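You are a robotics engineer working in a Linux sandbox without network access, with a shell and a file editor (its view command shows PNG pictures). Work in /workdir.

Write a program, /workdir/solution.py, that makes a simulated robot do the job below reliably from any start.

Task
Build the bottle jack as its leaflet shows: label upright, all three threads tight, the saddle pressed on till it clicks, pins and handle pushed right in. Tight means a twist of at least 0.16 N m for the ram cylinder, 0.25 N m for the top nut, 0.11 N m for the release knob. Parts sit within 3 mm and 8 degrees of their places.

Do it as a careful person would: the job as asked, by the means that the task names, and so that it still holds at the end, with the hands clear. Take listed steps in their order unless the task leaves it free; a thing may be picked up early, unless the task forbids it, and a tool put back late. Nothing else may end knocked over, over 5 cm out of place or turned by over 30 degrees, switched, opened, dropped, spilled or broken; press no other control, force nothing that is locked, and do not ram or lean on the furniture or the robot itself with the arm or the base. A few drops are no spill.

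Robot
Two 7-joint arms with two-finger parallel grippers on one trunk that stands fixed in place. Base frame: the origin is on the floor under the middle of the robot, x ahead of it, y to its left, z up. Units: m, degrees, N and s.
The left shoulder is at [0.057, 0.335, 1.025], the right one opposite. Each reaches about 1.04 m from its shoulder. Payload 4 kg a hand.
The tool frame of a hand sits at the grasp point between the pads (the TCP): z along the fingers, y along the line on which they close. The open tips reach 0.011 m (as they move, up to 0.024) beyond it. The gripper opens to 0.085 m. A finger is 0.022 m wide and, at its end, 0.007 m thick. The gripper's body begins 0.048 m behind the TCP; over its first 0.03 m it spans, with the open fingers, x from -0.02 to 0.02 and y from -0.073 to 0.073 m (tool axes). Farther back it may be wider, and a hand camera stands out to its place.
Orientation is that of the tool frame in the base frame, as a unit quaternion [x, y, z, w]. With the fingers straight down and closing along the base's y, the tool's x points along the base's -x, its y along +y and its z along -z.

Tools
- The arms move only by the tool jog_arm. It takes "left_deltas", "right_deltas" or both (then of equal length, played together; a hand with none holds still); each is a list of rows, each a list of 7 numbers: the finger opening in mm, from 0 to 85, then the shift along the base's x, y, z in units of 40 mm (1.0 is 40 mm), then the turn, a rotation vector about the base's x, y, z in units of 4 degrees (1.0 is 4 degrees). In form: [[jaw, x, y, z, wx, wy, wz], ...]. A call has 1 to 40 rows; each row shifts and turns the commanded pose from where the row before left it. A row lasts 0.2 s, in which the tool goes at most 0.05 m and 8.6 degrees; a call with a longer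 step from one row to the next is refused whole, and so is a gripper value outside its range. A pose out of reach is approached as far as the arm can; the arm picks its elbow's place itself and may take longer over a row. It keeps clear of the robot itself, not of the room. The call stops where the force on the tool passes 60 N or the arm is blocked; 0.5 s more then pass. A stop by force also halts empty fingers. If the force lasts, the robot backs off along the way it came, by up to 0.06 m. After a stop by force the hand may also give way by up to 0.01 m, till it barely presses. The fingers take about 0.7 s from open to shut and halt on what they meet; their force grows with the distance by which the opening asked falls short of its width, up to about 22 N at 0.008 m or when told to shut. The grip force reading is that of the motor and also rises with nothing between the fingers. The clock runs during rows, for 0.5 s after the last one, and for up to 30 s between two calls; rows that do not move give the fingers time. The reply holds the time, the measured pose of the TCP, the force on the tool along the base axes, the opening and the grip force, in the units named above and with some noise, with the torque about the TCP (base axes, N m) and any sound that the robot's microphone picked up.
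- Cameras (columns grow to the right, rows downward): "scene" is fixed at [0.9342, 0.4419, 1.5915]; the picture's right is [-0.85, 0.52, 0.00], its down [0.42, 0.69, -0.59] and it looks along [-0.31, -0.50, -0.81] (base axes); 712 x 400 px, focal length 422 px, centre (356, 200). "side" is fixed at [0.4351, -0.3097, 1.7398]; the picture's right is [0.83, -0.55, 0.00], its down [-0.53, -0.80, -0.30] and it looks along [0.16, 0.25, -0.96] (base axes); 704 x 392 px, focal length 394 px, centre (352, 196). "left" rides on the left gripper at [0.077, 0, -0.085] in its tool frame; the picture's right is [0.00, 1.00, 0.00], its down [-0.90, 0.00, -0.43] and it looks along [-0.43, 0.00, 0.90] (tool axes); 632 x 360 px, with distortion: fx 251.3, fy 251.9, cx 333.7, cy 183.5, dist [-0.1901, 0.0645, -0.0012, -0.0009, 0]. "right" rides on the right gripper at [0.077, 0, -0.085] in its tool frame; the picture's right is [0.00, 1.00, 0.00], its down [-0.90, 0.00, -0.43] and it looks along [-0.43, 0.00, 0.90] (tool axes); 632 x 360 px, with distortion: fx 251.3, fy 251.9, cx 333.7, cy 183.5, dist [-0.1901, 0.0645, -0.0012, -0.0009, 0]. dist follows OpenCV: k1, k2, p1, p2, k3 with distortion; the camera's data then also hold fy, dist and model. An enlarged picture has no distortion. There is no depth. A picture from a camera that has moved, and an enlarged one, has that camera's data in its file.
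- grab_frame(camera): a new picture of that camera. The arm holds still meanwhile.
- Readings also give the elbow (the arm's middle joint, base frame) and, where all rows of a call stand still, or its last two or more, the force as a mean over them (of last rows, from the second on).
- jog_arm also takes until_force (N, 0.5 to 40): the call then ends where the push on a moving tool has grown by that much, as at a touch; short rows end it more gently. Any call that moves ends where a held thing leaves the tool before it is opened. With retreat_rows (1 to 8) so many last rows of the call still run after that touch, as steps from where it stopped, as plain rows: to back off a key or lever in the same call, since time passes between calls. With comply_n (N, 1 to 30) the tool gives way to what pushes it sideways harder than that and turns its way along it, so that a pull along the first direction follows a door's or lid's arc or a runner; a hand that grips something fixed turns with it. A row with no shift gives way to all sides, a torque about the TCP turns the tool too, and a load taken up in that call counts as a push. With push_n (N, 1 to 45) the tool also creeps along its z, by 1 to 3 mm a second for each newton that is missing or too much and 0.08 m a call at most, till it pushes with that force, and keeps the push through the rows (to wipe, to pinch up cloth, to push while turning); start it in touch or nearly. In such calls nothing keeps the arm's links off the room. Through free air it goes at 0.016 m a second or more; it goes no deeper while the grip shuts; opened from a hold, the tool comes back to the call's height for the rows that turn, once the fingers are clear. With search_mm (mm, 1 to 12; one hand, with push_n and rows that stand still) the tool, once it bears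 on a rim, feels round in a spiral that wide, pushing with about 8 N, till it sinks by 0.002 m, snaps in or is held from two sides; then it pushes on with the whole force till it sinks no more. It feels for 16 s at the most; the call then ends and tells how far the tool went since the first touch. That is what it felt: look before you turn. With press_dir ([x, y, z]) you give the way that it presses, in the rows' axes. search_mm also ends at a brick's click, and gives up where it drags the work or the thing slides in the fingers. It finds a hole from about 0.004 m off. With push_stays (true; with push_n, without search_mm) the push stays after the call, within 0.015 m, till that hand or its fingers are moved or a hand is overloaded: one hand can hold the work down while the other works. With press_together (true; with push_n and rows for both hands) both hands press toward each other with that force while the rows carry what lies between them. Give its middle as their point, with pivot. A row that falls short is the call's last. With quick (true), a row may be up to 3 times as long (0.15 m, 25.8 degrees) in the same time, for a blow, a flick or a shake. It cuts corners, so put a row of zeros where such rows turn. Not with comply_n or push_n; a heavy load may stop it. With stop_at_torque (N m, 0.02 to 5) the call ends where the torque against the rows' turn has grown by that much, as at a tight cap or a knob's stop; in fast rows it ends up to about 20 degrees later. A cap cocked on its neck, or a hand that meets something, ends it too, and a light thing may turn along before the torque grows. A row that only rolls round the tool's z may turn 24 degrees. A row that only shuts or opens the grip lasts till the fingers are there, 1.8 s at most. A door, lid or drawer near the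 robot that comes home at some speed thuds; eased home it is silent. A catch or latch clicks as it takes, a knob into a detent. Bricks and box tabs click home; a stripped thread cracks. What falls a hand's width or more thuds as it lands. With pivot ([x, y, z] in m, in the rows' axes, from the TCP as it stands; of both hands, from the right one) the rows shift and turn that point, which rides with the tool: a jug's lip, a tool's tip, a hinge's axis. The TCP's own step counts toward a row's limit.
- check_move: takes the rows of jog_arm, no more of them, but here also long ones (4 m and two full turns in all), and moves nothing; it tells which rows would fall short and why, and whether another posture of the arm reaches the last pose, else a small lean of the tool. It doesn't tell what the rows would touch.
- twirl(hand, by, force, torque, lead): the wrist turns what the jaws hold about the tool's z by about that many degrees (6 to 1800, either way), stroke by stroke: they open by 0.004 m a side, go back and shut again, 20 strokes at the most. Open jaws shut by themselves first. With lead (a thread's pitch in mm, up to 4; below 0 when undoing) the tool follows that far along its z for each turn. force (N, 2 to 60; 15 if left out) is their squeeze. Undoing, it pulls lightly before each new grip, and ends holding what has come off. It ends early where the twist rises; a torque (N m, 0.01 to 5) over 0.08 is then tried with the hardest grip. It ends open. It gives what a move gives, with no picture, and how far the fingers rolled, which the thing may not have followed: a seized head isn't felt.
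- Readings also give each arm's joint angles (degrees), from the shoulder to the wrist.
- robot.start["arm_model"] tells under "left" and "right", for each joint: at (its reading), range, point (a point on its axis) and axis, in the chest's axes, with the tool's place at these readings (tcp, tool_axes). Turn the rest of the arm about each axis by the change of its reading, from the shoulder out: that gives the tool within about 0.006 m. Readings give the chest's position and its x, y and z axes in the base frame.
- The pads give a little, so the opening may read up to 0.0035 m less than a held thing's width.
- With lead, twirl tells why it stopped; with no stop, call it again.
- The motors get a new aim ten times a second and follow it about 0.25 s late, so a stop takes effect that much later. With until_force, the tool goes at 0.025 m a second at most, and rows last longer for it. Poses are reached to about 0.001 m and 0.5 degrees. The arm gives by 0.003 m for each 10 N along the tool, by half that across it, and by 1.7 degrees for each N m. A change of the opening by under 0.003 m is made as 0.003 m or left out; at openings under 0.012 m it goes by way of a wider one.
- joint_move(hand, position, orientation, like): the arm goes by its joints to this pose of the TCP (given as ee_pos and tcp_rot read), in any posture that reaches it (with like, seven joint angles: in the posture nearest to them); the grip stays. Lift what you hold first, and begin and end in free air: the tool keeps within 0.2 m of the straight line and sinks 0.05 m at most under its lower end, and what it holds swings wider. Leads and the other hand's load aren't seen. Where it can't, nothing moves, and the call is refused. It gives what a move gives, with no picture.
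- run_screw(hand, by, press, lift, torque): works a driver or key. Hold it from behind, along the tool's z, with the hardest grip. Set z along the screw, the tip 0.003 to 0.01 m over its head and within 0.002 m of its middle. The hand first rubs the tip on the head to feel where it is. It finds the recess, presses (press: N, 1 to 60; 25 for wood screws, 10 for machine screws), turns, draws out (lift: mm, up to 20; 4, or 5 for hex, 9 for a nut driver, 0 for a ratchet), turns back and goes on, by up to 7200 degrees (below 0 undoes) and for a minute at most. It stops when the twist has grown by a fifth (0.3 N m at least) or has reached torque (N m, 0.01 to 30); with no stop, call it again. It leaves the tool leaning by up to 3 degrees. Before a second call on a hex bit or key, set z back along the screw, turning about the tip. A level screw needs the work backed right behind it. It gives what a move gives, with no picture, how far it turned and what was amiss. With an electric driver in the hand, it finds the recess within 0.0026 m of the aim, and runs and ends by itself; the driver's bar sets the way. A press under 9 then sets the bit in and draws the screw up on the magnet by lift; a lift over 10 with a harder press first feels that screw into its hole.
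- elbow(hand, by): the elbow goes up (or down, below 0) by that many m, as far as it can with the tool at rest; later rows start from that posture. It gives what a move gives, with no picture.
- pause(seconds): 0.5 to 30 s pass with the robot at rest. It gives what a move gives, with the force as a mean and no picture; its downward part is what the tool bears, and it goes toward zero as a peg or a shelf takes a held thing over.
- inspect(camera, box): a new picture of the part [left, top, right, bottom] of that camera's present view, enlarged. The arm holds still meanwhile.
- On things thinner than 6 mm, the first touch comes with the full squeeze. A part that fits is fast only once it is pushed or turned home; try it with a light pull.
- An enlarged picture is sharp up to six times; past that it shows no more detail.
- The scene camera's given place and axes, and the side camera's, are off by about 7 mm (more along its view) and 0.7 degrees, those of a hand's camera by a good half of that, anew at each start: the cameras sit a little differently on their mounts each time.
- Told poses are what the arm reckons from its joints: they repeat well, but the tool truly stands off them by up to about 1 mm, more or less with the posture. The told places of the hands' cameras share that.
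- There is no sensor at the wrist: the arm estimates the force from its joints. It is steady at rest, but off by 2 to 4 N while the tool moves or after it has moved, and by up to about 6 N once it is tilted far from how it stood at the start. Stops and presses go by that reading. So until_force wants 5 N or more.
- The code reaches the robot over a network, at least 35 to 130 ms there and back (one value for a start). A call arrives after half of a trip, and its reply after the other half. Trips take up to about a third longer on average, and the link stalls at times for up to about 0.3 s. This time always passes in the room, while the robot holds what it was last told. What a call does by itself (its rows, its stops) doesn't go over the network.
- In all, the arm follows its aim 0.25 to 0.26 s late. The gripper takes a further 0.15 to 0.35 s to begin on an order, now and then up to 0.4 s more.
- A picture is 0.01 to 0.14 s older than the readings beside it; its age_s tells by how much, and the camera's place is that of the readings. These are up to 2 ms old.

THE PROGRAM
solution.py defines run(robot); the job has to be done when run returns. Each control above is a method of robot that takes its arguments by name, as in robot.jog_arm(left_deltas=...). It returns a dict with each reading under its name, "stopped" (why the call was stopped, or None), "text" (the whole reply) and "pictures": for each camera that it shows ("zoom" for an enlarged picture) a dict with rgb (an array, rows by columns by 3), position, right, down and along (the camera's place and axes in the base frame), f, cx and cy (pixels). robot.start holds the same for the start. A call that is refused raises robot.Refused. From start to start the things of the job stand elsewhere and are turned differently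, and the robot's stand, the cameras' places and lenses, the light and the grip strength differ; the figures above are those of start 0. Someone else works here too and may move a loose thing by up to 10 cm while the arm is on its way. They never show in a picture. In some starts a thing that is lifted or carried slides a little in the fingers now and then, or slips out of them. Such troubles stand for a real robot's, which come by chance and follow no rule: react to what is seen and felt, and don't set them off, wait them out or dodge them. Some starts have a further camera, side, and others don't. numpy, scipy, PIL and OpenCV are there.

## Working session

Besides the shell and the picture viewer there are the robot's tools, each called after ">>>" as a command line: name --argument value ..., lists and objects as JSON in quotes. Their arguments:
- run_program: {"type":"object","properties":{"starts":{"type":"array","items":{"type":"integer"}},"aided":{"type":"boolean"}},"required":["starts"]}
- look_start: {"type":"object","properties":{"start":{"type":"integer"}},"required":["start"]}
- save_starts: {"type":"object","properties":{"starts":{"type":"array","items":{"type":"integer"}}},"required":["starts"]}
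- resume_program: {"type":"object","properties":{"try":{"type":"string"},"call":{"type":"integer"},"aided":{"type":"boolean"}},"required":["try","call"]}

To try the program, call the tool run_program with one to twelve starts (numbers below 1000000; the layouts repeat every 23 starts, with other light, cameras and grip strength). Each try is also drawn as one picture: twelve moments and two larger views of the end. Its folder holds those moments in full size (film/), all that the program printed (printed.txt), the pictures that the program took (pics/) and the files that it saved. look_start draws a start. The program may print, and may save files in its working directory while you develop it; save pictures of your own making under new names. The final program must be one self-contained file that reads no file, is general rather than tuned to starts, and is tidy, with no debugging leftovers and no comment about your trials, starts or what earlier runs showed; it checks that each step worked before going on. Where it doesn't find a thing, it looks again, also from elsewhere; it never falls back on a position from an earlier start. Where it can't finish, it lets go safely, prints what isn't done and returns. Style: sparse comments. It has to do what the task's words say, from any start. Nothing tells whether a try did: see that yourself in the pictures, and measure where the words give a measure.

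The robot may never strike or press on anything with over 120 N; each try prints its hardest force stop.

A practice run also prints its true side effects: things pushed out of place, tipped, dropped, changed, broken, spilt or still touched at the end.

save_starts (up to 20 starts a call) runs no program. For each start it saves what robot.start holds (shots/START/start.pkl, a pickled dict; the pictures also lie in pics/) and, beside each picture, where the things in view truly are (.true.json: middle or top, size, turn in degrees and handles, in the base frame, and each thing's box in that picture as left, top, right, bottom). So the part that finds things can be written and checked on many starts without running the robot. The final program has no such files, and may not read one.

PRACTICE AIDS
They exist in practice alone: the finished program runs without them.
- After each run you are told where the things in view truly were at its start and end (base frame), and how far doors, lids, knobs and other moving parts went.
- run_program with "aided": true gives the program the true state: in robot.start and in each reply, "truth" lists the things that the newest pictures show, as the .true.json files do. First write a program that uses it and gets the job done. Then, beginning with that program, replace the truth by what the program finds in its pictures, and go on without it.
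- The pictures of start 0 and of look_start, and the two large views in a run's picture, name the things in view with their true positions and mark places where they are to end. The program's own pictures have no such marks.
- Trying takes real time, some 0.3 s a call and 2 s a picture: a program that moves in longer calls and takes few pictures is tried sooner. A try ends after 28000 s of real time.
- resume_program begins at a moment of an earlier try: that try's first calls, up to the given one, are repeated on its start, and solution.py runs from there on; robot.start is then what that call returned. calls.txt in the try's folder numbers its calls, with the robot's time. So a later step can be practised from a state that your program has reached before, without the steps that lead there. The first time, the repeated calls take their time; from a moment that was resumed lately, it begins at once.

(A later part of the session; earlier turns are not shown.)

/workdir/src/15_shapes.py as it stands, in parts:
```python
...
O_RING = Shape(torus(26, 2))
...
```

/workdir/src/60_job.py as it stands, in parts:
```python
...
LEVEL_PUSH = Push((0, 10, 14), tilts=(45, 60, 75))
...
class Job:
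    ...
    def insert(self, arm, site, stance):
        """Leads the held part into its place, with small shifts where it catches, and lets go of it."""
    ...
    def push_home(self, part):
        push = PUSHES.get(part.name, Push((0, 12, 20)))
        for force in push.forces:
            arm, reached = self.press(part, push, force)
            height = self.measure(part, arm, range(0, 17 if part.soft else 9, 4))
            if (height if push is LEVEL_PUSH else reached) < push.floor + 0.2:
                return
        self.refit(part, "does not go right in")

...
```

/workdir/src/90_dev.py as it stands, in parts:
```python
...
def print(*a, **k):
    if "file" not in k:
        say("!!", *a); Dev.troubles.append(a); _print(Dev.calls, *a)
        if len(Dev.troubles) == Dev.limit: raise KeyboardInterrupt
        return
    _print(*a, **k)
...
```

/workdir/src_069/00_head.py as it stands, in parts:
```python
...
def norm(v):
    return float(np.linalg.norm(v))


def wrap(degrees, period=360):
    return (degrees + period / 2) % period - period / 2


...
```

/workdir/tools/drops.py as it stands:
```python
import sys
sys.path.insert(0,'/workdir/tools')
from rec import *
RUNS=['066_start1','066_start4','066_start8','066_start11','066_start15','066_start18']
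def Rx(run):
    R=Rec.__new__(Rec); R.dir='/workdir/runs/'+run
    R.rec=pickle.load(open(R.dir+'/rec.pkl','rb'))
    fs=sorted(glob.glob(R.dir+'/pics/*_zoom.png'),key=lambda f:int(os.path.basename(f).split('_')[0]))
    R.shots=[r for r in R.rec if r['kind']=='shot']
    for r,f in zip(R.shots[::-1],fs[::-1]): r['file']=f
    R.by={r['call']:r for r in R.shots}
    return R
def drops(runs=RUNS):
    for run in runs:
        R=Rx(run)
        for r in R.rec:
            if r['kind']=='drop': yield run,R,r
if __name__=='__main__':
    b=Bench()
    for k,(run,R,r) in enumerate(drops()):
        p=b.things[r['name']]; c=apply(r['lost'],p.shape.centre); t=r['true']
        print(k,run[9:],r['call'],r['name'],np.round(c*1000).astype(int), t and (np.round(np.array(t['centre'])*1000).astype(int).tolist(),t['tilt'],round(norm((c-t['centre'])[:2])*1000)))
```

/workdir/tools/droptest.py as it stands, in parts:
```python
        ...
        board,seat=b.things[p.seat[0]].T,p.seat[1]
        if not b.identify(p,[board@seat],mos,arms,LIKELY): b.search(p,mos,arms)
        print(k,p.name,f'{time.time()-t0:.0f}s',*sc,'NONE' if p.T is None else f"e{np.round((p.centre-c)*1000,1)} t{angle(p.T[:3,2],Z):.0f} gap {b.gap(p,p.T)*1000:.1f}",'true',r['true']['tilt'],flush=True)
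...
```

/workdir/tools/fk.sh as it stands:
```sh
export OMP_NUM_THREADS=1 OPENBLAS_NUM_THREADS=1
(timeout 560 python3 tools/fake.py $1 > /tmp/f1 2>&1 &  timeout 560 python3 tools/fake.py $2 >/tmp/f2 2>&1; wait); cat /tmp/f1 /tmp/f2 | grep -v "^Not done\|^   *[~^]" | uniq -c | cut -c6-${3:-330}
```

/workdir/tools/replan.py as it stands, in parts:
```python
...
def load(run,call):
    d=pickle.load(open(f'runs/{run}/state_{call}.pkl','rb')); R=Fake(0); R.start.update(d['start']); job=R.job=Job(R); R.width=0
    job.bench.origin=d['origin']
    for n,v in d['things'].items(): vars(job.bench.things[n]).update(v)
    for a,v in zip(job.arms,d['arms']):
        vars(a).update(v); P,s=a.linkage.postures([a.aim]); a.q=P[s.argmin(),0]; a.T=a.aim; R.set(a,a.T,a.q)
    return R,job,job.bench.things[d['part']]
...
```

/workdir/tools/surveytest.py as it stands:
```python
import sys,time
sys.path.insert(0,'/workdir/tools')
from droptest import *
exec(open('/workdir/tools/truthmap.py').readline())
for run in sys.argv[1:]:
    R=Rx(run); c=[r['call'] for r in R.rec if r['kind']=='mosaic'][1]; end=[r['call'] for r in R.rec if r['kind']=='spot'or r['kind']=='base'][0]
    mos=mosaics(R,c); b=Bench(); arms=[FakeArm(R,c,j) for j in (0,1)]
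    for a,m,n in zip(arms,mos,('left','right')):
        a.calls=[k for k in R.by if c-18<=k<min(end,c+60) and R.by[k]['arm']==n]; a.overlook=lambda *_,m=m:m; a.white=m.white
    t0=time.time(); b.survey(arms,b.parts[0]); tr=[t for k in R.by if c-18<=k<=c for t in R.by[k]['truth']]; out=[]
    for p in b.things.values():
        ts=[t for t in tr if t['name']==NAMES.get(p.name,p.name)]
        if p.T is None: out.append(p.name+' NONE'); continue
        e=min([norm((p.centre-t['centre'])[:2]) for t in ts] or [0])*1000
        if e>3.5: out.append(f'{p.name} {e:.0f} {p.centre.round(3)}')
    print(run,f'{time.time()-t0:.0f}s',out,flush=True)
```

```bash
cd /workdir; sed -i 's/b.search(p,mos,arms)/b.search(p,mos,arms,LIKELY)/' tools/droptest.py; sed -i 's/b.survey(arms,b.parts\[0\])/b.survey(arms,b.parts[0],LIKELY)/' tools/surveytest.py; grep -h -A1 "  bear" runs/069_start53/log.txt | cut -c1-260; echo; grep -h -B0 "trace" runs/069_start*/log.txt | cut -c1-260 | head -50
```

```text
 220   454   bear 25 [0.8] 4  [0.1 -0.2 -0.7][1 0 0] [0.0 -0.2 -0.7][0 0 0]
 220   454    trace [0.7 -0.4 -0.6][0 0 5] [0.7 -0.5 -0.8][-1 -2 9] [0.1 -0.2 -0.7][1 0 0] [0.0 -0.2 -0.7][0 0 0]
--
 483  1124   bear 48 [inf] 6 click [-0.5 0.0 -1.4][-2 -2 20] [-0.2 0.2 -1.2][1 0 0]
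 483  1124    trace [0.2 0.1 -0.1][-1 -1 4] [0.1 0.1 -0.1][-1 -1 9] [0.1 0.1 -0.2][-3 -2 14] [0.0 0.0 -0.3][-3 -1 17] [-0.5 0.0 -1.4][-2 -2 20] [-0.2 0.2 -1.2][1 0 0]

 267   481    trace [0.0 0.0 0.0][-2 0 5] [0.3 0.3 -0.4][-2 0 8] [-0.3 0.9 -1.4][-3 0 13] [-0.4 0.4 -1.0][0 2 2]
--
 349   709    trace [0.1 0.0 -0.2][-1 1 5] [-0.4 0.2 -1.3][0 1 7] [0.0 -0.5 -4.0][0 -1 8] [-1.1 0.5 -3.9][-1 1 0]
--
 543  1167    trace [0.2 -0.2 0.0][0 0 5] [0.3 0.2 -0.1][-1 -1 9] [0.3 0.1 -0.2][-2 -1 13] [0.3 0.1 -0.3][-3 -2 16] [0.2 0.0 -0.3][-2 -1 20] [-0.3 -0.5 -1.5][-3 -3 23] [-0.3 -0.3 -1.4][-1 -1 -2]
--
 223   451    trace [0.5 -0.1 -0.2][0 0 6] [1.9 0.3 -0.9][1 0 9] [2.1 0.6 -0.2][0 0 13] [-0.7 0.2 -2.1][-3 1 21] [-0.1 -0.8 -1.1][-1 -1 2]
--
 595  1328    trace [0.0 0.1 -0.1][-1 0 5] [0.1 0.1 -0.2][-2 -1 9] [0.3 0.2 -0.2][-2 -1 14] [-0.4 -0.1 -1.2][-2 -1 17] [-0.3 -0.3 -1.1][0 2 -3]
--
 198   420    trace [0.6 -0.5 -0.3][1 -1 4] [1.3 -0.5 -1.5][0 1 8] [-0.2 0.1 -0.4][0 0 2]
--
 273   653    trace [-0.1 -0.2 -0.3][-2 0 6] [0.1 -0.1 -2.6][-1 1 6] [0.0 0.2 -4.6][-1 0 7] [-0.1 0.0 -6.0][-1 1 9] [-0.3 0.4 -5.9][0 0 -1]
--
 458  1097    trace [0.2 -0.2 -0.1][-1 0 5] [0.2 -0.2 -0.2][-1 0 10] [0.4 -0.4 -0.2][-1 0 16] [0.5 -0.7 0.0][-1 0 19] [0.2 -0.4 -0.3][-1 1 24] [0.2 -0.1 -1.2][-1 1 29] [-0.7 1.0 -1.0][1 -1 0]
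--
 199   433    trace [-0.1 0.1 -0.2][-1 0 5] [1.8 -0.5 -1.0][0 0 9] [1.9 -0.5 -1.1][2 -1 13] [1.2 -0.3 0.7][-1 1 3] [0.9 -0.2 -0.3][-1 1 2]
--
 216   457    trace [0.1 0.1 -0.2][1 0 4] [1.9 -0.6 -0.7][1 -1 6] [2.1 -0.7 -0.8][1 0 13] [2.2 -0.8 -0.3][1 0 17] [2.0 -0.7 -0.4][0 1 23] [1.7 -0.5 -0.5][0 1 27] [-2.0 1.0 -1.8][-1 -1 0] [1.1 0.7 -1.7][0 2 2]
--
 528  1239    trace [0.0 -0.9 -0.1][1 0 5] [0.3 -0.8 -0.2][1 -1 10] [0.3 -0.7 -0.3][-1 0 15] [0.1 -0.5 -1.3][-2 1 19] [-0.1 -0.3 -1.2][0 0 0]
--
 196   398    trace [0.4 -0.2 -0.1][1 0 4] [2.2 -0.4 -0.9][1 1 7] [-0.1 -0.1 -0.2][2 0 1]
--
 274   638    trace [0.0 0.0 -0.1][-2 1 6] [-0.4 0.3 -0.3][-1 1 9] [-0.4 0.3 -0.4][-3 2 11] [-0.3 0.3 -3.8][0 -1 4] [-0.2 0.1 -7.5][-3 3 12] [-0.2 0.1 -7.5][1 2 2]
--
 453  1064    trace [0.3 0.3 0.0][-1 -1 5] [0.3 0.1 -0.1][0 0 10] [0.2 0.2 -0.2][-2 -2 15] [0.1 0.1 -0.3][-2 -1 19] [0.0 0.0 -0.4][-3 -2 24] [-0.4 -0.1 -1.3][-5 -1 28] [-0.5 -0.4 -1.1][0 0 1]
--
 214   441    trace [0.4 -0.6 -0.3][-1 0 6] [1.0 0.4 -1.1][0 0 8] [0.5 -0.4 -2.9][-2 0 10] [0.2 -1.0 -2.7][0 1 2]
--
 634  1416    trace [0.0 0.2 0.0][0 0 4] [0.2 0.0 -0.1][0 0 8] [0.1 0.2 -0.2][0 -1 12] [0.4 0.4 -0.3][-2 -2 16] [0.6 0.2 -0.2][-2 -2 20] [0.4 0.1 -1.3][-3 -2 24] [-0.1 0.1 -1.2][0 0 0]
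--
 222   450    trace [0.0 0.1 0.0][0 0 4] [-0.1 0.1 -0.3][-2 1 9] [-0.2 -0.1 -0.4][-3 2 12] [-0.1 0.0 -0.8][-5 3 18] [0.0 0.4 0.0][2 -1 -1]
--
 557  1255    trace [0.2 0.0 -0.1][-1 0 4] [-0.1 0.1 -0.2][0 0 8] [0.0 -0.1 -0.3][-2 0 11] [-0.2 0.0 -1.1][-4 1 14] [0.0 0.0 -1.0][-1 0 -1]
--
 726  1508    trace [0.2 2.5 -0.1][-1 -2 0] [0.4 2.5 0.0][-1 -2 0]
--
 220   454    trace [0.7 -0.4 -0.6][0 0 5] [0.7 -0.5 -0.8][-1 -2 9] [0.1 -0.2 -0.7][1 0 0] [0.0 -0.2 -0.7][0 0 0]
--
 483  1124    trace [0.2 0.1 -0.1][-1 -1 4] [0.1 0.1 -0.1][-1 -1 9] [0.1 0.1 -0.2][-3 -2 14] [0.0 0.0 -0.3][-3 -1 17] [-0.5 0.0 -1.4][-2 -2 20] [-0.2 0.2 -1.2][1 0 0]
--
 208   442    trace [0.4 -0.3 -0.1][-1 -1 5] [1.9 -1.3 -0.8][1 0 11] [1.8 -1.2 -0.9][1 1 15] [-0.2 0.0 0.0][-2 1 21] [-0.9 1.2 -2.3][-3 4 24] [-0.1 1.2 -1.2][2 2 3]
--
 581  1294    trace [0.0 -0.4 -0.1][0 0 6] [0.4 -0.5 -0.3][-1 0 12] [0.3 -0.4 -1.2][-2 2 15] [0.1 0.1 -1.1][1 1 1]
--
 215   452    trace [0.1 0.0 0.0][-1 -1 5] [0.2 0.1 0.0][-2 -2 9] [-0.2 1.2 -0.4][-3 -2 14] [0.6 1.1 -1.1][-3 -1 18] [-0.5 1.6 -2.0][-2 -1 20] [0.5 1.0 -0.5][0 1 2]
--
 335   772    trace [0.3 -0.1 -0.2][0 -1 4] [0.1 0.1 -4.1][-1 -1 5] [-0.1 0.2 -4.1][-1 -1 1]
--
```

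```bash
cd /workdir; ls runs | wc -l; grep -H "passed its limit" runs/0[4-6]*/log.txt | cut -c1-170; ls runs/069_start53 | head -20; grep -h -i "hardest" runs/0[4-6]*/* 2>/dev/null | sort | uniq -c | head
```

```text
133
runs/062_start10/log.txt: 278   531    jog_arm stopped in row 7 (left hand): the force on the tool passed its limit at 60 N (the readings [] [[-1.1, -1.1, 2.0]]
runs/062_start12/log.txt: 379   638    jog_arm stopped in row 10 (left hand): the force on the tool passed its limit at 60 N (the reading [] [[-1.6, 1.2, 4.8]]
runs/062_start5/log.txt: 247   452    jog_arm stopped in row 4 (left hand): the force on the tool passed its limit at 60 N (the readings [] [[-1.7, -0.3, 2.9]]
runs/062_start9/log.txt: 273   514    jog_arm stopped in row 1 (left hand): the force on the tool passed its limit at 164 N (the reading [] [[-2.7, 2.0, 2.2]]
runs/069_start53/log.txt: 219   453    jog_arm stopped in row 3 (right hand): the force on the tool passed its limit at 60 N (the reading [] [[-0.1, 0.2, -0.7]]
calls.txt
film
film.png
log.txt
pics
printed.txt
rec.pkl
solution.py
state_118.pkl
state_14.pkl
state_179.pkl
state_204.pkl
state_224.pkl
state_250.pkl
state_270.pkl
state_291.pkl
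state_308.pkl
state_342.pkl
state_344.pkl
state_371.pkl
```

```bash
cd /workdir; for r in runs/06[3-9]_start*; do awk -v r=$(basename $r) '/INSTALL O-ring/{on=1} /INSTALL ram cyl/{on=0} on&&/  bear/{b=$4" "$5" n"$6} on&&/press O-ring/{p=p" | "b" -> "$6; b=""} on&&/height O-ring/{p=p" h"$5" "$6$7$8$9" "$NF} END{if(p)print r,p}' $r/log.txt; done | cut -c1-170
```

```text
063_start8  | 25 [1.1] n3 -> 8.2 h8.0 e[-1.51.-0.2]y150 t2
065_start12  | 25 [1.4] n4 -> 6.3 h0.0 e[0.60.60.8]y174 t0
065_start13  | 25 [1.5] n4 -> 5.9 h0.0 e[-1.70.3-2.] t6
065_start2  | 25 [1.] n5 -> 5.7 h0.0 e[0.1-0.9-4. t6
065_start21  | 25 [1.2] n3 -> 6.3 h0.0 e[0.5-0.4-2. t6
065_start22  | 25 [1.1] n3 -> 6.1 h0.0 e[-0.9-1.-3.3]y-150 t8
065_start3  | 25 [0.9] n5 -> 6.0 h0.0 e[-0.2-0.5-2.1]y153 t7
065_start5  | 25 [2.2] n7 -> 5.0 h4.0 e[0.80.81.9]y174 t8
065_start6  | 25 [0.7] n5 -> 4.3 h0.0 e[-0.50.4-2.] t7
065_start7  | 25 [2.4] n6 -> 2.7 h0.0 e[0.2-0.-2.2] t6
065_start9  | 25 [1.4] n3 -> 6.1 h0.0 e[1.-0.50.9] t180
067_start25  | 25 [1.5] n6 -> 8.0 h0.0 e[-0.4-1.71.] t0 | 35 [1.6] n10 -> 7.4 h0.0 e[-0.3-1.81.] t0 | 40 [1.7] n5 -> 5.8 h0.0 e[-0.1-1.61.] t0
067_start28  | 25 [1.1] n4 -> 6.0 h4.0 e[-1.8-0.8-0.3]y172 t8
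067_start29  | 25 [1.5] n7 -> 4.8 h0.0 e[-1.-1.5-3.1]y176 t6
067_start30  | 25 [1.2] n5 -> 5.1 h0.0 e[0.60.60.8]y-147 t0
067_start35  | 25 [1.] n5 -> 6.4 h0.0 e[-2.70.6-3.5]y175 t8
067_start39  | 25 [1.4] n6 -> 5.3 h0.0 e[0.3-0.3-3.4] t7
067_start40  | 25 [1.4] n5 -> 5.3 h0.0 e[-1.2-1.-2.] t7
067_start42  | 25 [1.2] n7 -> 7.6 h4.0 e[0.4-1.0.8] t9 | 35 [1.6] n4 -> 6.2 h4.0 e[-0.5-0.1.9]y-148 t7
067_start44  | 25 [1.3] n4 -> 6.2 h4.0 e[-0.1-0.24.9]y127 t0
067_start45  | 25 [1.5] n5 -> 6.3 h4.0 e[0.7-0.2-1.2] t8
069_start46  | 25 [1.] n4 -> 6.1 h8.0 e[-0.9-0.82.8]y159 t5
069_start47  | 25 [1.4] n5 -> 5.8 h0.0 e[0.1-1.0.9] t0
069_start48  | 25 [0.6] n3 -> 5.6 h0.0 e[-0.80.8-3.] t10
069_start49  | 25 [1.5] n5 -> 8.7 h0.0 e[0.4-0.11. t0 | 35 [1.4] n8 -> 6.1 h0.0 e[0.6-0.40.9] t0
069_start50  | 25 [0.8] n3 -> 6.4 h0.0 e[-0.20.-3.1]y172 t8
069_start51  | 25 [1.6] n4 -> 5.2 h0.0 e[0.90.60.8]y175 t0
069_start52  | 25 [0.8] n5 -> 6.5 h0.0 e[-1.50.7-3.1]y143 t8
069_start53  | 25 [0.8] n4 -> 6.6 h0.0 e[1.10.80.7]y146 t0
069_start54  | 25 [1.3] n6 -> 5.5 h0.0 e[-0.5-0.0.9]y144 t0
069_start55  | 25 [1.6] n6 -> 6.1 h0.0 e[-0.2-0.1-2.2]y160 t7
069_start56  | 25 [3.3] n7 -> 5.8 h4.0 e[-1.3-0.11.7]y176 t6
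069_start57  | 25 [1.4] n6 -> 6.4 h0.0 e[-0.90.-2.] t6
```

```bash
cd /workdir; python3 - <<'E'
import sys; sys.path.insert(0,'tools'); from ed import *
sub('60_job.py','''            if (height if push is LEVEL_PUSH else reached) < push.floor + 0.2:
                return''','''            seen_home = height < 2 and (push is LEVEL_PUSH or part.shape is O_RING)
            if seen_home or reached < push.floor + 0.2 and push is not LEVEL_PUSH:
                return''')
E
sh tools/lg.sh 069_start46 305 320 330 "trace" ; sh tools/lg.sh 069_start52 470 480 330 "trace";  sh tools/lg.sh 069_start55 303 314 330 "trace"; cat src/50_plan.py
```

```text
 305 538 base s0.63/0.63x6 moved [-0.9 0.8 0.1] yaw 3.2 e[-0.9 -0.1 -0.1] y-87 t0
 306 538 base s0.61/0.61x6 moved [-0.2 0.1 0. ] yaw 3.2 e[-1. 0. -0.] y-87 t0
 307 538 height ram cylinder -0.5 s0.57/0.57x3 e[ 0.2 -0.5 -5.5] y-179 t0
 314 657 SHORT jog_arm ['right hand out of reach, approached as far as the arm can: row 33 (row 33: joint 7 at its end (1 is at the shoulder); short by 0.0 m and 4.0 degrees)']
 315 657 base s0.67/0.67x1 moved [0.7 0.5 0.1] yaw 3.2 e[-0.3 0.4 0. ] y-87 t0
 316 657 height ram cylinder -5.4 s0.54/0.54x2 e[ 1. 0.3 -5.3] y-174 t0
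 316 657 INSTALL oil tank
 316 657 PLAN oil tank to goal left tilt 15/15 w55.6 cost 1.0 0s
 476 1116 SHORT jog_arm ['left hand out of reach, approached as far as the arm can: row 35 (row 35: joint 7 at its end (1 is at the shoulder); short by 0.001 m and 4.0 degrees)']
 477 1116 base s0.67/0.67x1 moved [ 0.1 0.1 -0. ] yaw 0.6 e[-0.4 0.5 -0. ] y-89 t0
 478 1116 height top nut -0.0 s0.6/0.61x2 e[ 0.2 -0.4 0.1] y-176 t0
 478 1116 INSTALL wiper ring
 478 1116 PLAN wiper ring to goal left tilt 42/42 w4 cost 2.7 0s
 303 616 height ram cylinder 0.3 s0.53/0.53x3 e[ 1.2 0.3 -4.6] y155 t0
 310 736 SHORT jog_arm ['right hand out of reach, approached as far as the arm can: row 33 (row 33: joint 7 at its end (1 is at the shoulder); short by 0.0 m and 4.0 degrees)']
 311 736 base s0.62/0.62x6 moved [-0. -0.2 -0. ] yaw 4.3 e[-0.2 0.3 -0. ] y-86 t0
 312 736 height ram cylinder -2.7 s0.5/0.52x2 e[ 0.8 0.2 -2.7] y156 t0
 312 736 INSTALL oil tank
 312 736 PLAN oil tank to goal right tilt 30/30 w55.6 cost 1.5 0s


# ---------------------------------------------------------------- planning

BACK = 40
HOVER = 12
Stance = namedtuple("Stance", "cost arm hold tool look postures")


def gaps(points, poses, solids, reach):
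    """For each pose of the tool, how much room these points have to spare."""
    world = points[:, :3] @ poses[:, :3, :3].transpose(0, 2, 1) + poses[:, None, :3, 3]
    return (clearance(world, solids, reach + points[:, 3].max()) - points[:, 3]).min(1)


class Site:
    """A pose T at which to take hold of a part or let go of it, over a top at level, with the way out for the part.
    The target of a site on the jack is the point that the hand's camera has to see past the part."""

    def __init__(self, part, T, out, level, solids, toll=0.0, target=None, grips=None, sweep=0, lean=EYE):
        self.part, self.T, self.out, self.level, self.solids, self.toll = part, T @ lean, out, level, solids, toll
        self.target, self.grips, self.sweep, self.lean = target, grips or part.grips, sweep, lean
        self.estimates, self.stances = {}, {}

    def estimate(self, arm):
        """The cost of each hold at each spin, going by tilt, reach, balance and the top alone."""
        if arm not in self.estimates:
            grips, linkage = self.grips, arm.linkage
            tools = self.T @ grips.tools
            tilt = np.degrees(np.arccos(np.clip(-tools[..., 2, 2], -1, 1)))
            wrist = linkage.wrist(tools)
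            reach = np.max([np.linalg.norm(wrist + way, axis=-1) for way in (0, self.out, -BACK * MM * tools[..., :3, 2])], 0)
            lever = ((grips.spots - self.part.middle) @ self.T[:3, :3].T * np.cross(tools[..., :3, 1], Z)).sum(-1)
            lever = np.abs(lever) / (self.part.overhang * MM) * self.out.any()
            cost = grips.costs + (tilt / 55) ** 2 + (np.maximum(reach - 0.68, 0) / 0.035) ** 3 + lever ** 2
            cost += (np.maximum(-arm.side * wrist[..., 1] - 0.35, 0) / 0.15) ** 2
            ok = (tilt < 76) & (lever < 1.5)
            if self.target is not None:
                ok &= grips.fit_for_jack
                cost += 2 * np.maximum(tools[..., :3, 0] @ self.T[:3, 2], 0)
            elif self.out.any() and not self.part.soft:
                slant = np.abs(tools[..., 2, 1])
                ok &= slant < 0.6
                cost += 4 * slant + MAKESHIFT * (slant > 0.27)
            ok &= (reach < linkage.FARTHEST) & (np.linalg.norm(wrist, axis=-1) > linkage.NEAREST)
            corners, up = grips.corners[np.nonzero(ok)[1]], tools[ok][:, None, 2]
            ok[ok] = ((corners[..., :3] * up[..., :3]).sum(-1) + up[..., 3] - corners[..., 3]).min(1, initial=9) > self.level
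            self.estimates[arm] = np.where(ok, cost, np.inf).astype(np.float32)
        return self.estimates[arm]

    def stance(self, arm, index):
        """The best way for that arm to take that hold here, with all obstacles and its joints' limits weighed."""
        if (arm, index) not in self.stances:
            costs, best = self.estimate(arm)[:, index], Stance(np.inf, *[None] * 5)
            for spin in np.argsort(costs):
                if costs[spin] + 0.3 >= best.cost:
                    break
                found = self.weigh(arm, self.grips.holds[index], self.T @ self.grips.tools[spin, index], costs[spin])
                best = found if found and found.cost < best.cost else best
            self.stances[arm, index] = best
        return self.stances[arm, index]

    def weigh(self, arm, hold, tool, cost):
        near = [tool @ turn(Z, a) for a in np.linspace(0, self.sweep, 1 + abs(self.sweep) // 15)]
        near += [tool @ mm(z=-d) for d in (BACK / 2, BACK)]
        points = hand_points(round(hold.width + hold.gap), False)
        spare = gaps(points, np.array(near), self.solids, 6 * MM).min()
        shut = gaps(hand_points(round(hold.width), False), tool[None], self.solids, 6 * MM)[0]
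        if spare < 0 or self.out.any() and shut < (-0.9 if self.part.soft else 0.5) * MM:
            return None
        look = self.lookout(hold, tool)
        away = [shift(self.out / 2) @ tool, shift(self.out) @ tool, look] if self.out.any() else []
        if away and gaps(hand_points(round(hold.width), True), np.array(away), self.solids, MM).min() < 0:
            return None
        postures, strain = arm.linkage.postures(np.array([near[-1], *near[:-2], *away]))
        if len(postures):
            bones = arm.linkage.bones(arm.linkage.forward(postures.reshape(-1, 7))[1]).reshape(len(postures), -1, 3)
            apart_from = clearance(bones, arm.partner.bulk(arm.partner.home), 0.12) - 0.025
            free = np.min([clearance(bones, self.solids, 0.1), bones[..., 2] - TABLE, apart_from], (0, 2)) > 0.075
            postures, strain = postures[free], strain[free]
        if not len(postures) or arm.linkage.reach(look) > arm.linkage.FARTHEST:
            return None
        high = points[apply(tool, points[:, :3])[:, 2] > self.level + 9 * MM]
        crowding = max(1 - gaps(high, tool[None], self.solids, 6 * MM)[0] / (6 * MM), 0)
        return Stance(cost + crowding + strain.min() / 2, arm, hold, tool, look, postures[strain < strain.min() + 0.7])

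    def lookout(self, hold, tool):
        """Where the hand waits with the part: at the end of the way out, or beside it so that the target shows."""
        hover = shift(self.out) @ tool
        if self.target is None:
            return hover
        axis = self.T[:3, 2]
        aside = unit(np.cross(axis, np.cross(axis, tool[:3, 0])))
        screens = [s.moved(hover) for s in gripper(round(hold.width))[0]] + self.part.shape.placed(shift(self.out) @ self.T)
        offsets = np.r_[np.outer((0, 12, 24, 36), aside), np.outer((26, -26), np.cross(axis, aside))] * MM
        seen = ~hidden(self.target - offsets - aside * 3 * MM, pos(hover @ MOUNT), screens)
        free = clearance(apply(shift(self.out) @ self.T, self.part.shape.hull) + offsets[:, None], self.solids, 5 * MM).min(1) > 4 * MM
        return shift(offsets[(seen & free).argmax()]) @ hover

    def best(self, arms):
        """The best stance here over all holds."""
        choices = sorted((cost, k, index) for k, arm in enumerate(arms) for index, cost in enumerate(self.estimate(arm).min(0)))
        best = Stance(np.inf, *[None] * 5)
        for cost, k, index in choices:
            if cost + 0.3 >= best.cost:
                break
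            best = min(best, self.stance(arms[k], index), key=lambda stance: stance.cost)
        return best


Move = namedtuple("Move", "total start end pick place")


def first_move(starts, stops, goals, arms):
    """The first move of the cheapest chain of up to three that takes a part from a start over stops to a goal."""
    sites = starts + stops + goals
    costs = np.array([[site.estimate(arm).min(0) + 0.5 for arm in arms] for site in sites])
    shape, costs = costs.shape[1:], costs.reshape(len(sites), -1)
    tolls, known = np.array([site.toll for site in sites]), set()
    for _ in range(2500):
        at, legs, ends = np.where(np.arange(len(sites)) < len(starts), tolls, np.inf), [], []
        for _ in range(3 if stops else 1):
            taken = at[:, None] + costs
            given = taken.min(0) + costs
            at = given.min(1) + tolls
            legs.append((taken.argmin(0), given.argmin(1)))
            ends.append(at[-len(goals):].copy())
            at[:len(starts)] = at[-len(goals):] = np.inf
        last, goal = np.unravel_index(np.argmin(ends), np.shape(ends))
        if ends[last][goal] == np.inf:
            return None
        site, chain = len(sites) - len(goals) + goal, []
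        for came, holds in legs[last::-1]:
            chain += [(site, holds[site]), (came[holds[site]], holds[site])]
            site = chain[-1][0]

        def stance(site, hold):
            k, index = np.unravel_index(hold, shape)
            return sites[site].stance(arms[k], index)
        fresh = [link for link in [chain[0], *chain[:0:-1]] if link not in known]
        if not fresh:
            return Move(ends[last][goal], sites[chain[-1][0]], sites[chain[-2][0]], stance(*chain[-1]), stance(*chain[-2]))
        known.add(fresh[0])
        costs[fresh[0]] = stance(*fresh[0]).cost
    return None


def find_route(arm, targets, solids):
    """Postures that take the arm, and what it holds, to one of the target postures clear of everything."""
    linkage, points = arm.linkage, hand_points(round(arm.opening), True)
    if arm.load:
        points = np.r_[points, np.c_[apply(arm.held, arm.load.shape.hull[::3]), 0 * arm.load.shape.hull[::3, 0]]]
    solids = solids + [block(-700, 700, -900, 900, -100, 0, shift(0.9, 0, TABLE))]
    targets = sorted(targets, key=lambda q: np.abs(q - arm.q).max() + np.abs(q - arm.q).sum() / 3)

    start = linkage.bones(linkage.forward(arm.q)[1])
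    berth, nearest = min(0.06, clearance(start, solids, 0.1).min() - 3 * MM), min(0.12, start[0, -1, 0] - 3 * MM)

    def passes(a, b, ends, spare, ramp):
        tools, joints, _ = linkage.forward(np.linspace(a, b, int(np.abs(b - a).max() / 2.5) + 2))
        gone = np.abs(tools[:, None] - ends)[..., :3, :].max(2) @ (0.04, 0.04, 0.04, 1)
        need = np.minimum((spare + ramp * gone).min(1), 25 * MM)
        bones = linkage.bones(joints)
        return ((linkage.reach(tools[1:]) < 0.733).all() and (bones[:, -1, 0] > nearest).all()
                and clearance(bones, solids, 0.1).min() > berth and (gaps(points, tools, solids, 25 * MM) >= need).all())

    def lifted(q, rise, back):
        tool = linkage.forward(q)[0][0]
        inward = -unit(linkage.wrist(tool) * (1, 1, 0)) * (linkage.reach(tool) > 0.62)
        return linkage.raised(q, rise * unit(Z + inward / 3 - back * tool[:3, 2]))

    rng = np.random.default_rng(0)
    rises = [(0, 0), (0.06, 0), (0, 0.06), (0.06, 0.06), (0.12, 0.06), (0.06, 0.12), (0.14, 0.14), (0.22, 0.22)]
    for k, (first, second) in enumerate(rises + list(rng.uniform(0.03, 0.25, (60, 2)))):
        for q, back in product(targets[:2], (0, 4)):
            ends = linkage.forward([arm.q, q])[0]
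            spare = gaps(points, ends, solids, 25 * MM)
            spare = np.minimum(spare * 0.6, (spare[0], 25 * MM)) - MM
            vias = [lifted(end, rise, back) for end, rise in ((arm.q, first), (q, second)) if rise]
            if k >= len(rises):
                vias.insert(1, lifted(np.mean(vias, axis=0) + rng.normal(0, 12, 7), 0.1, 0))
            if all(passes(a, b, ends, spare, 3 / (15 + k)) for a, b in zip([arm.q, *vias], [*vias, q])):
                return [*vias, q]
    return None
```

```bash
cd /workdir; export OMP_NUM_THREADS=1 OPENBLAS_NUM_THREADS=1; cat > tools/tankyaw.py <<'E'
import sys; sys.path.insert(0,'/workdir/tools')
from drops import *
for run in sys.argv[1:]:
    rec=pickle.load(open(run+'/rec.pkl','rb')); seq=[]
    for r in rec:
        if r['kind']!='shot': continue
        t={x['name']:x for x in r['truth']}
        tk=[x for n,x in t.items() if 'tank' in n]; bs=[x for n,x in t.items() if 'base' in n]
        if tk and bs and abs(tk[0]['centre'][2]-0.813)<0.01 and norm(np.array(tk[0]['centre'][:2])-bs[0]['centre'][:2])<0.045:
            d=round(wrap(tk[0]['yaw']-bs[0]['yaw']))
            if not seq or abs(seq[-1][1]-d)>1: seq.append((r['call'],d))
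    print(run[-12:],seq)
E
python3 tools/tankyaw.py runs/069_start* runs/067_start*
```

```text
/069_start46 []
/069_start47 []
/069_start48 []
/069_start49 []
/069_start50 []
/069_start51 []
/069_start52 []
/069_start53 []
/069_start54 []
/069_start55 []
/069_start56 []
/069_start57 []
/067_start25 [(255, -155)]
/067_start28 []
/067_start29 [(203, -96)]
/067_start30 [(249, -59)]
/067_start35 []
/067_start39 [(252, 117)]
/067_start40 []
/067_start42 [(331, -55)]
/067_start44 []
/067_start45 []
```

```bash
cd /workdir; export OMP_NUM_THREADS=1 OPENBLAS_NUM_THREADS=1; python3 - <<'E'
import pickle
rec=pickle.load(open('runs/069_start54/rec.pkl','rb'))
r=[r for r in rec if r['kind']=='shot'][-1]
for t in r['truth']: print(t)
E
grep -n "NAMES" -r src tools/mk.sh | head -3 | cut -c1-400; cat tools/mk.sh
```

```text
{'name': 'tank o-ring', 'centre': [0.599, 0.043, 0.761], 'size': [0.058, 0.058, 0.006], 'yaw': 144.0, 'tilt': 0, 'foot_top_z': [0.758, 0.764]}
{'name': 'oil tank', 'centre': [0.6, 0.044, 0.813], 'size': [0.056, 0.056, 0.1], 'yaw': -94.0, 'tilt': 0, 'foot_top_z': [0.763, 0.863]}
{'name': 'jack ram', 'centre': [0.599, 0.044, 0.83], 'size': [0.024, 0.024, 0.149], 'yaw': -93.0, 'tilt': 0, 'foot_top_z': [0.756, 0.905]}
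{'name': 'wiper ring', 'centre': [0.599, 0.044, 0.887], 'size': [0.035, 0.035, 0.006], 'yaw': 149.0, 'tilt': 0, 'foot_top_z': [0.884, 0.89]}
{'name': 'pump plunger', 'centre': [0.599, -0.04, 0.796], 'size': [0.02, 0.014, 0.08], 'yaw': -89.0, 'tilt': 0, 'foot_top_z': [0.756, 0.836]}
{'name': 'pump lever', 'centre': [0.599, -0.044, 0.826], 'size': [0.096, 0.021, 0.025], 'yaw': -89.0, 'tilt': 2, 'foot_top_z': [0.812, 0.841]}
{'name': 'clevis pin', 'centre': [0.599, -0.01, 0.826], 'size': [0.016, 0.04, 0.016], 'yaw': -90.0, 'tilt': 76, 'foot_top_z': [0.816, 0.835]}
{'name': 'clevis pin', 'centre': [0.599, -0.04, 0.824], 'size': [0.016, 0.04, 0.016], 'yaw': -89.0, 'tilt': 5, 'foot_top_z': [0.816, 0.833]}
{'name': 'jack handle', 'centre': [0.601, -0.15, 0.819], 'size': [0.19, 0.02, 0.02], 'yaw': -89.0, 'tilt': 5, 'foot_top_z': [0.8, 0.837]}
{'name': 'ram cylinder', 'centre': [0.599, 0.044, 0.815], 'size': [0.032, 0.032, 0.118], 'yaw': 90.0, 'tilt': 0, 'foot_top_z': [0.756, 0.874]}
{'name': 'top nut', 'centre': [0.599, 0.044, 0.876], 'size': [0.057, 0.057, 0.026], 'yaw': -46.0, 'tilt': 0, 'foot_top_z': [0.863, 0.889]}
{'name': 'jack saddle', 'centre': [0.599, 0.044, 0.905], 'size': [0.036, 0.036, 0.02], 'yaw': 62.0, 'tilt': 0, 'foot_top_z': [0.895, 0.915]}
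{'name': 'release knob', 'centre': [0.556, 0.0, 0.771], 'size': [0.026, 0.026, 0.027], 'yaw': -135.0, 'tilt': 0, 'foot_top_z': [0.757, 0.784]}
{'name': 'jack parts board', 'centre': [0.564, -0.245, 0.759], 'size': [0.19, 0.25, 0.038], 'yaw': -88.0, 'tilt': 0, 'foot_top_z': [0.74, 0.778]}
{'name': 'jack base', 'centre': [0.589, 0.01, 0.788], 'size': [0.142, 0.1, 0.096], 'yaw': -90.0, 'tilt': 0, 'foot_top_z': [0.74, 0.836]}
{'name': 'o-ring carton', 'centre': [0.459, 0.476, 0.75], 'size': [0.07, 0.05, 0.02], 'yaw': -4.0, 'tilt': 0, 'foot_top_z': [0.74, 0.76]}
src/90_dev.py:27:    c = apply(T, thing.shape.centre); ts = [t for t in Dev.now if t["name"] == NAMES.get(thing.name, thing.name)]
# usage: mk.sh [state.pkl|-] [experiment.py]
cd /workdir; (cat src/[0-8]*.py; head -1 tools/truthmap.py; cat src/90_dev.py
if [ -n "$1" ] && [ "$1" != "-" ]; then echo "RESUME = '$(base64 -w0 $1)'"; fi
if [ -n "$2" ]; then cat $2; fi) > solution.py; python3 -m py_compile solution.py && wc -l solution.py
```

```bash
cd /workdir; export OMP_NUM_THREADS=1 OPENBLAS_NUM_THREADS=1; sed -i "s/tk=\[x for n,x in t.items() if 'tank' in n\]/tk=[x for n,x in t.items() if 'oil tank' in n]/" tools/tankyaw.py; python3 tools/tankyaw.py runs/069_start* runs/067_start* runs/065_start*
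```

```text
/069_start46 [(356, -4)]
/069_start47 [(416, 0)]
/069_start48 [(281, 1)]
/069_start49 [(333, 0)]
/069_start50 [(281, 2)]
/069_start51 [(341, 20), (369, -1)]
/069_start52 [(353, -5), (387, 0)]
/069_start53 [(297, -2)]
/069_start54 [(353, -3)]
/069_start55 [(343, 0)]
/069_start56 [(474, -3)]
/069_start57 [(294, 1)]
/067_start25 [(549, -3)]
/067_start28 [(416, 18), (458, -2)]
/067_start29 []
/067_start30 [(352, -4), (390, 0)]
/067_start35 []
/067_start39 [(499, 2)]
/067_start40 [(797, -3), (835, 3), (872, -1)]
/067_start42 [(532, 176), (737, 0), (793, 3)]
/067_start44 [(530, -9), (578, 2), (623, 0), (672, 2)]
/067_start45 [(389, -4)]
/065_start12 [(309, 34), (340, 1)]
/065_start13 [(289, -8), (336, 0)]
s/065_start2 [(328, 4), (372, -1)]
/065_start21 [(339, -2)]
/065_start22 [(304, 7), (330, 0)]
s/065_start3 [(340, -1)]
s/065_start5 [(343, 20), (372, -1)]
s/065_start6 [(330, -5), (377, 1)]
s/065_start7 [(298, -1)]
s/065_start9 [(528, 3)]
```

```bash
cd /workdir; export OMP_NUM_THREADS=1 OPENBLAS_NUM_THREADS=1; (timeout 500 python3 tools/surveytest.py runs/069_start56 runs/069_start54 runs/069_start51 2>&1 | tail -8 | cut -c1-400 &  timeout 500 sh tools/fk.sh "0" "" 2>&1 | tail -20 | cut -c1-200; wait)
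```

```text
Traceback (most recent call last):
  File "/workdir/tools/surveytest.py", line 6, in <module>
    R=Rx(run); c=[r['call'] for r in R.rec if r['kind']=='mosaic'][1]; end=[r['call'] for r in R.rec if r['kind']=='spot'or r['kind']=='base'][0]
  File "/workdir/tools/drops.py", line 7, in Rx
    R.rec=pickle.load(open(R.dir+'/rec.pkl','rb'))
                      ~~~~^^^^^^^^^^^^^^^^^^^^^^^
FileNotFoundError: [Errno 2] No such file or directory: '/workdir/runs/runs/069_start56/rec.pkl'
 1 Traceback (most recent call last):
 1   File "/workdir/tools/fake.py", line 64, in <module>
 1     for k in map(int,sys.argv[1:]): go(k)
 1   File "/workdir/tools/fake.py", line 62, in go
 1     t=time.time(); job.run(); print(k,f'cpu {time.time()-t:.0f}s robot {R.time:.0f}s calls {R.calls} drag',((pos(b.base.T)-pos(b.origin))*1000).round()[:2],'|'.join(out),flush=True)
 1   File "/workdir/src/60_job.py", line 466, in run
 1     self.install(steps[0])
 1   File "/workdir/src/60_job.py", line 429, in install
 1     self.survey(part)
 1   File "/workdir/src/60_job.py", line 77, in survey
 1     self.bench.survey(self.arms, due, needed)
 1 TypeError: go.<locals>.survey() takes 3 positional arguments but 4 were given
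```

```bash
cd /workdir; export OMP_NUM_THREADS=1 OPENBLAS_NUM_THREADS=1; grep -n "def survey" tools/fake.py; sed -i 's/def survey(\(.*\),due)/def survey(\1,due,needed)/' tools/fake.py; (timeout 500 python3 tools/surveytest.py 069_start56 069_start54 069_start51 2>&1 | tail -8 | cut -c1-400 &  timeout 500 sh tools/fk.sh "0" "" 2>&1 | tail -20 | cut -c1-200; wait)
```

```text
34:    def survey(self,arms,due):
 1 0 cpu 10s robot 876s calls 406 drag [-24. -28.] knob r30/30 2.5|O-ri l42/42 3.1|cyli l45/45 2.1|tank l15/15 1.0|ram l30/30 1.2|nut l15/15 1.5|ring l42/42 2.7|sadd r15/15 3.5|plun r0/0 0.5|leve r15/
069_start56 32s ['ram cylinder 4 [0.691 0.333 0.756]']
069_start54 23s []
069_start51 20s []
```

```bash
cd /workdir; rm -rf src_070; cp -r src src_070; sh tools/mk.sh
```

```text
2320 solution.py
```

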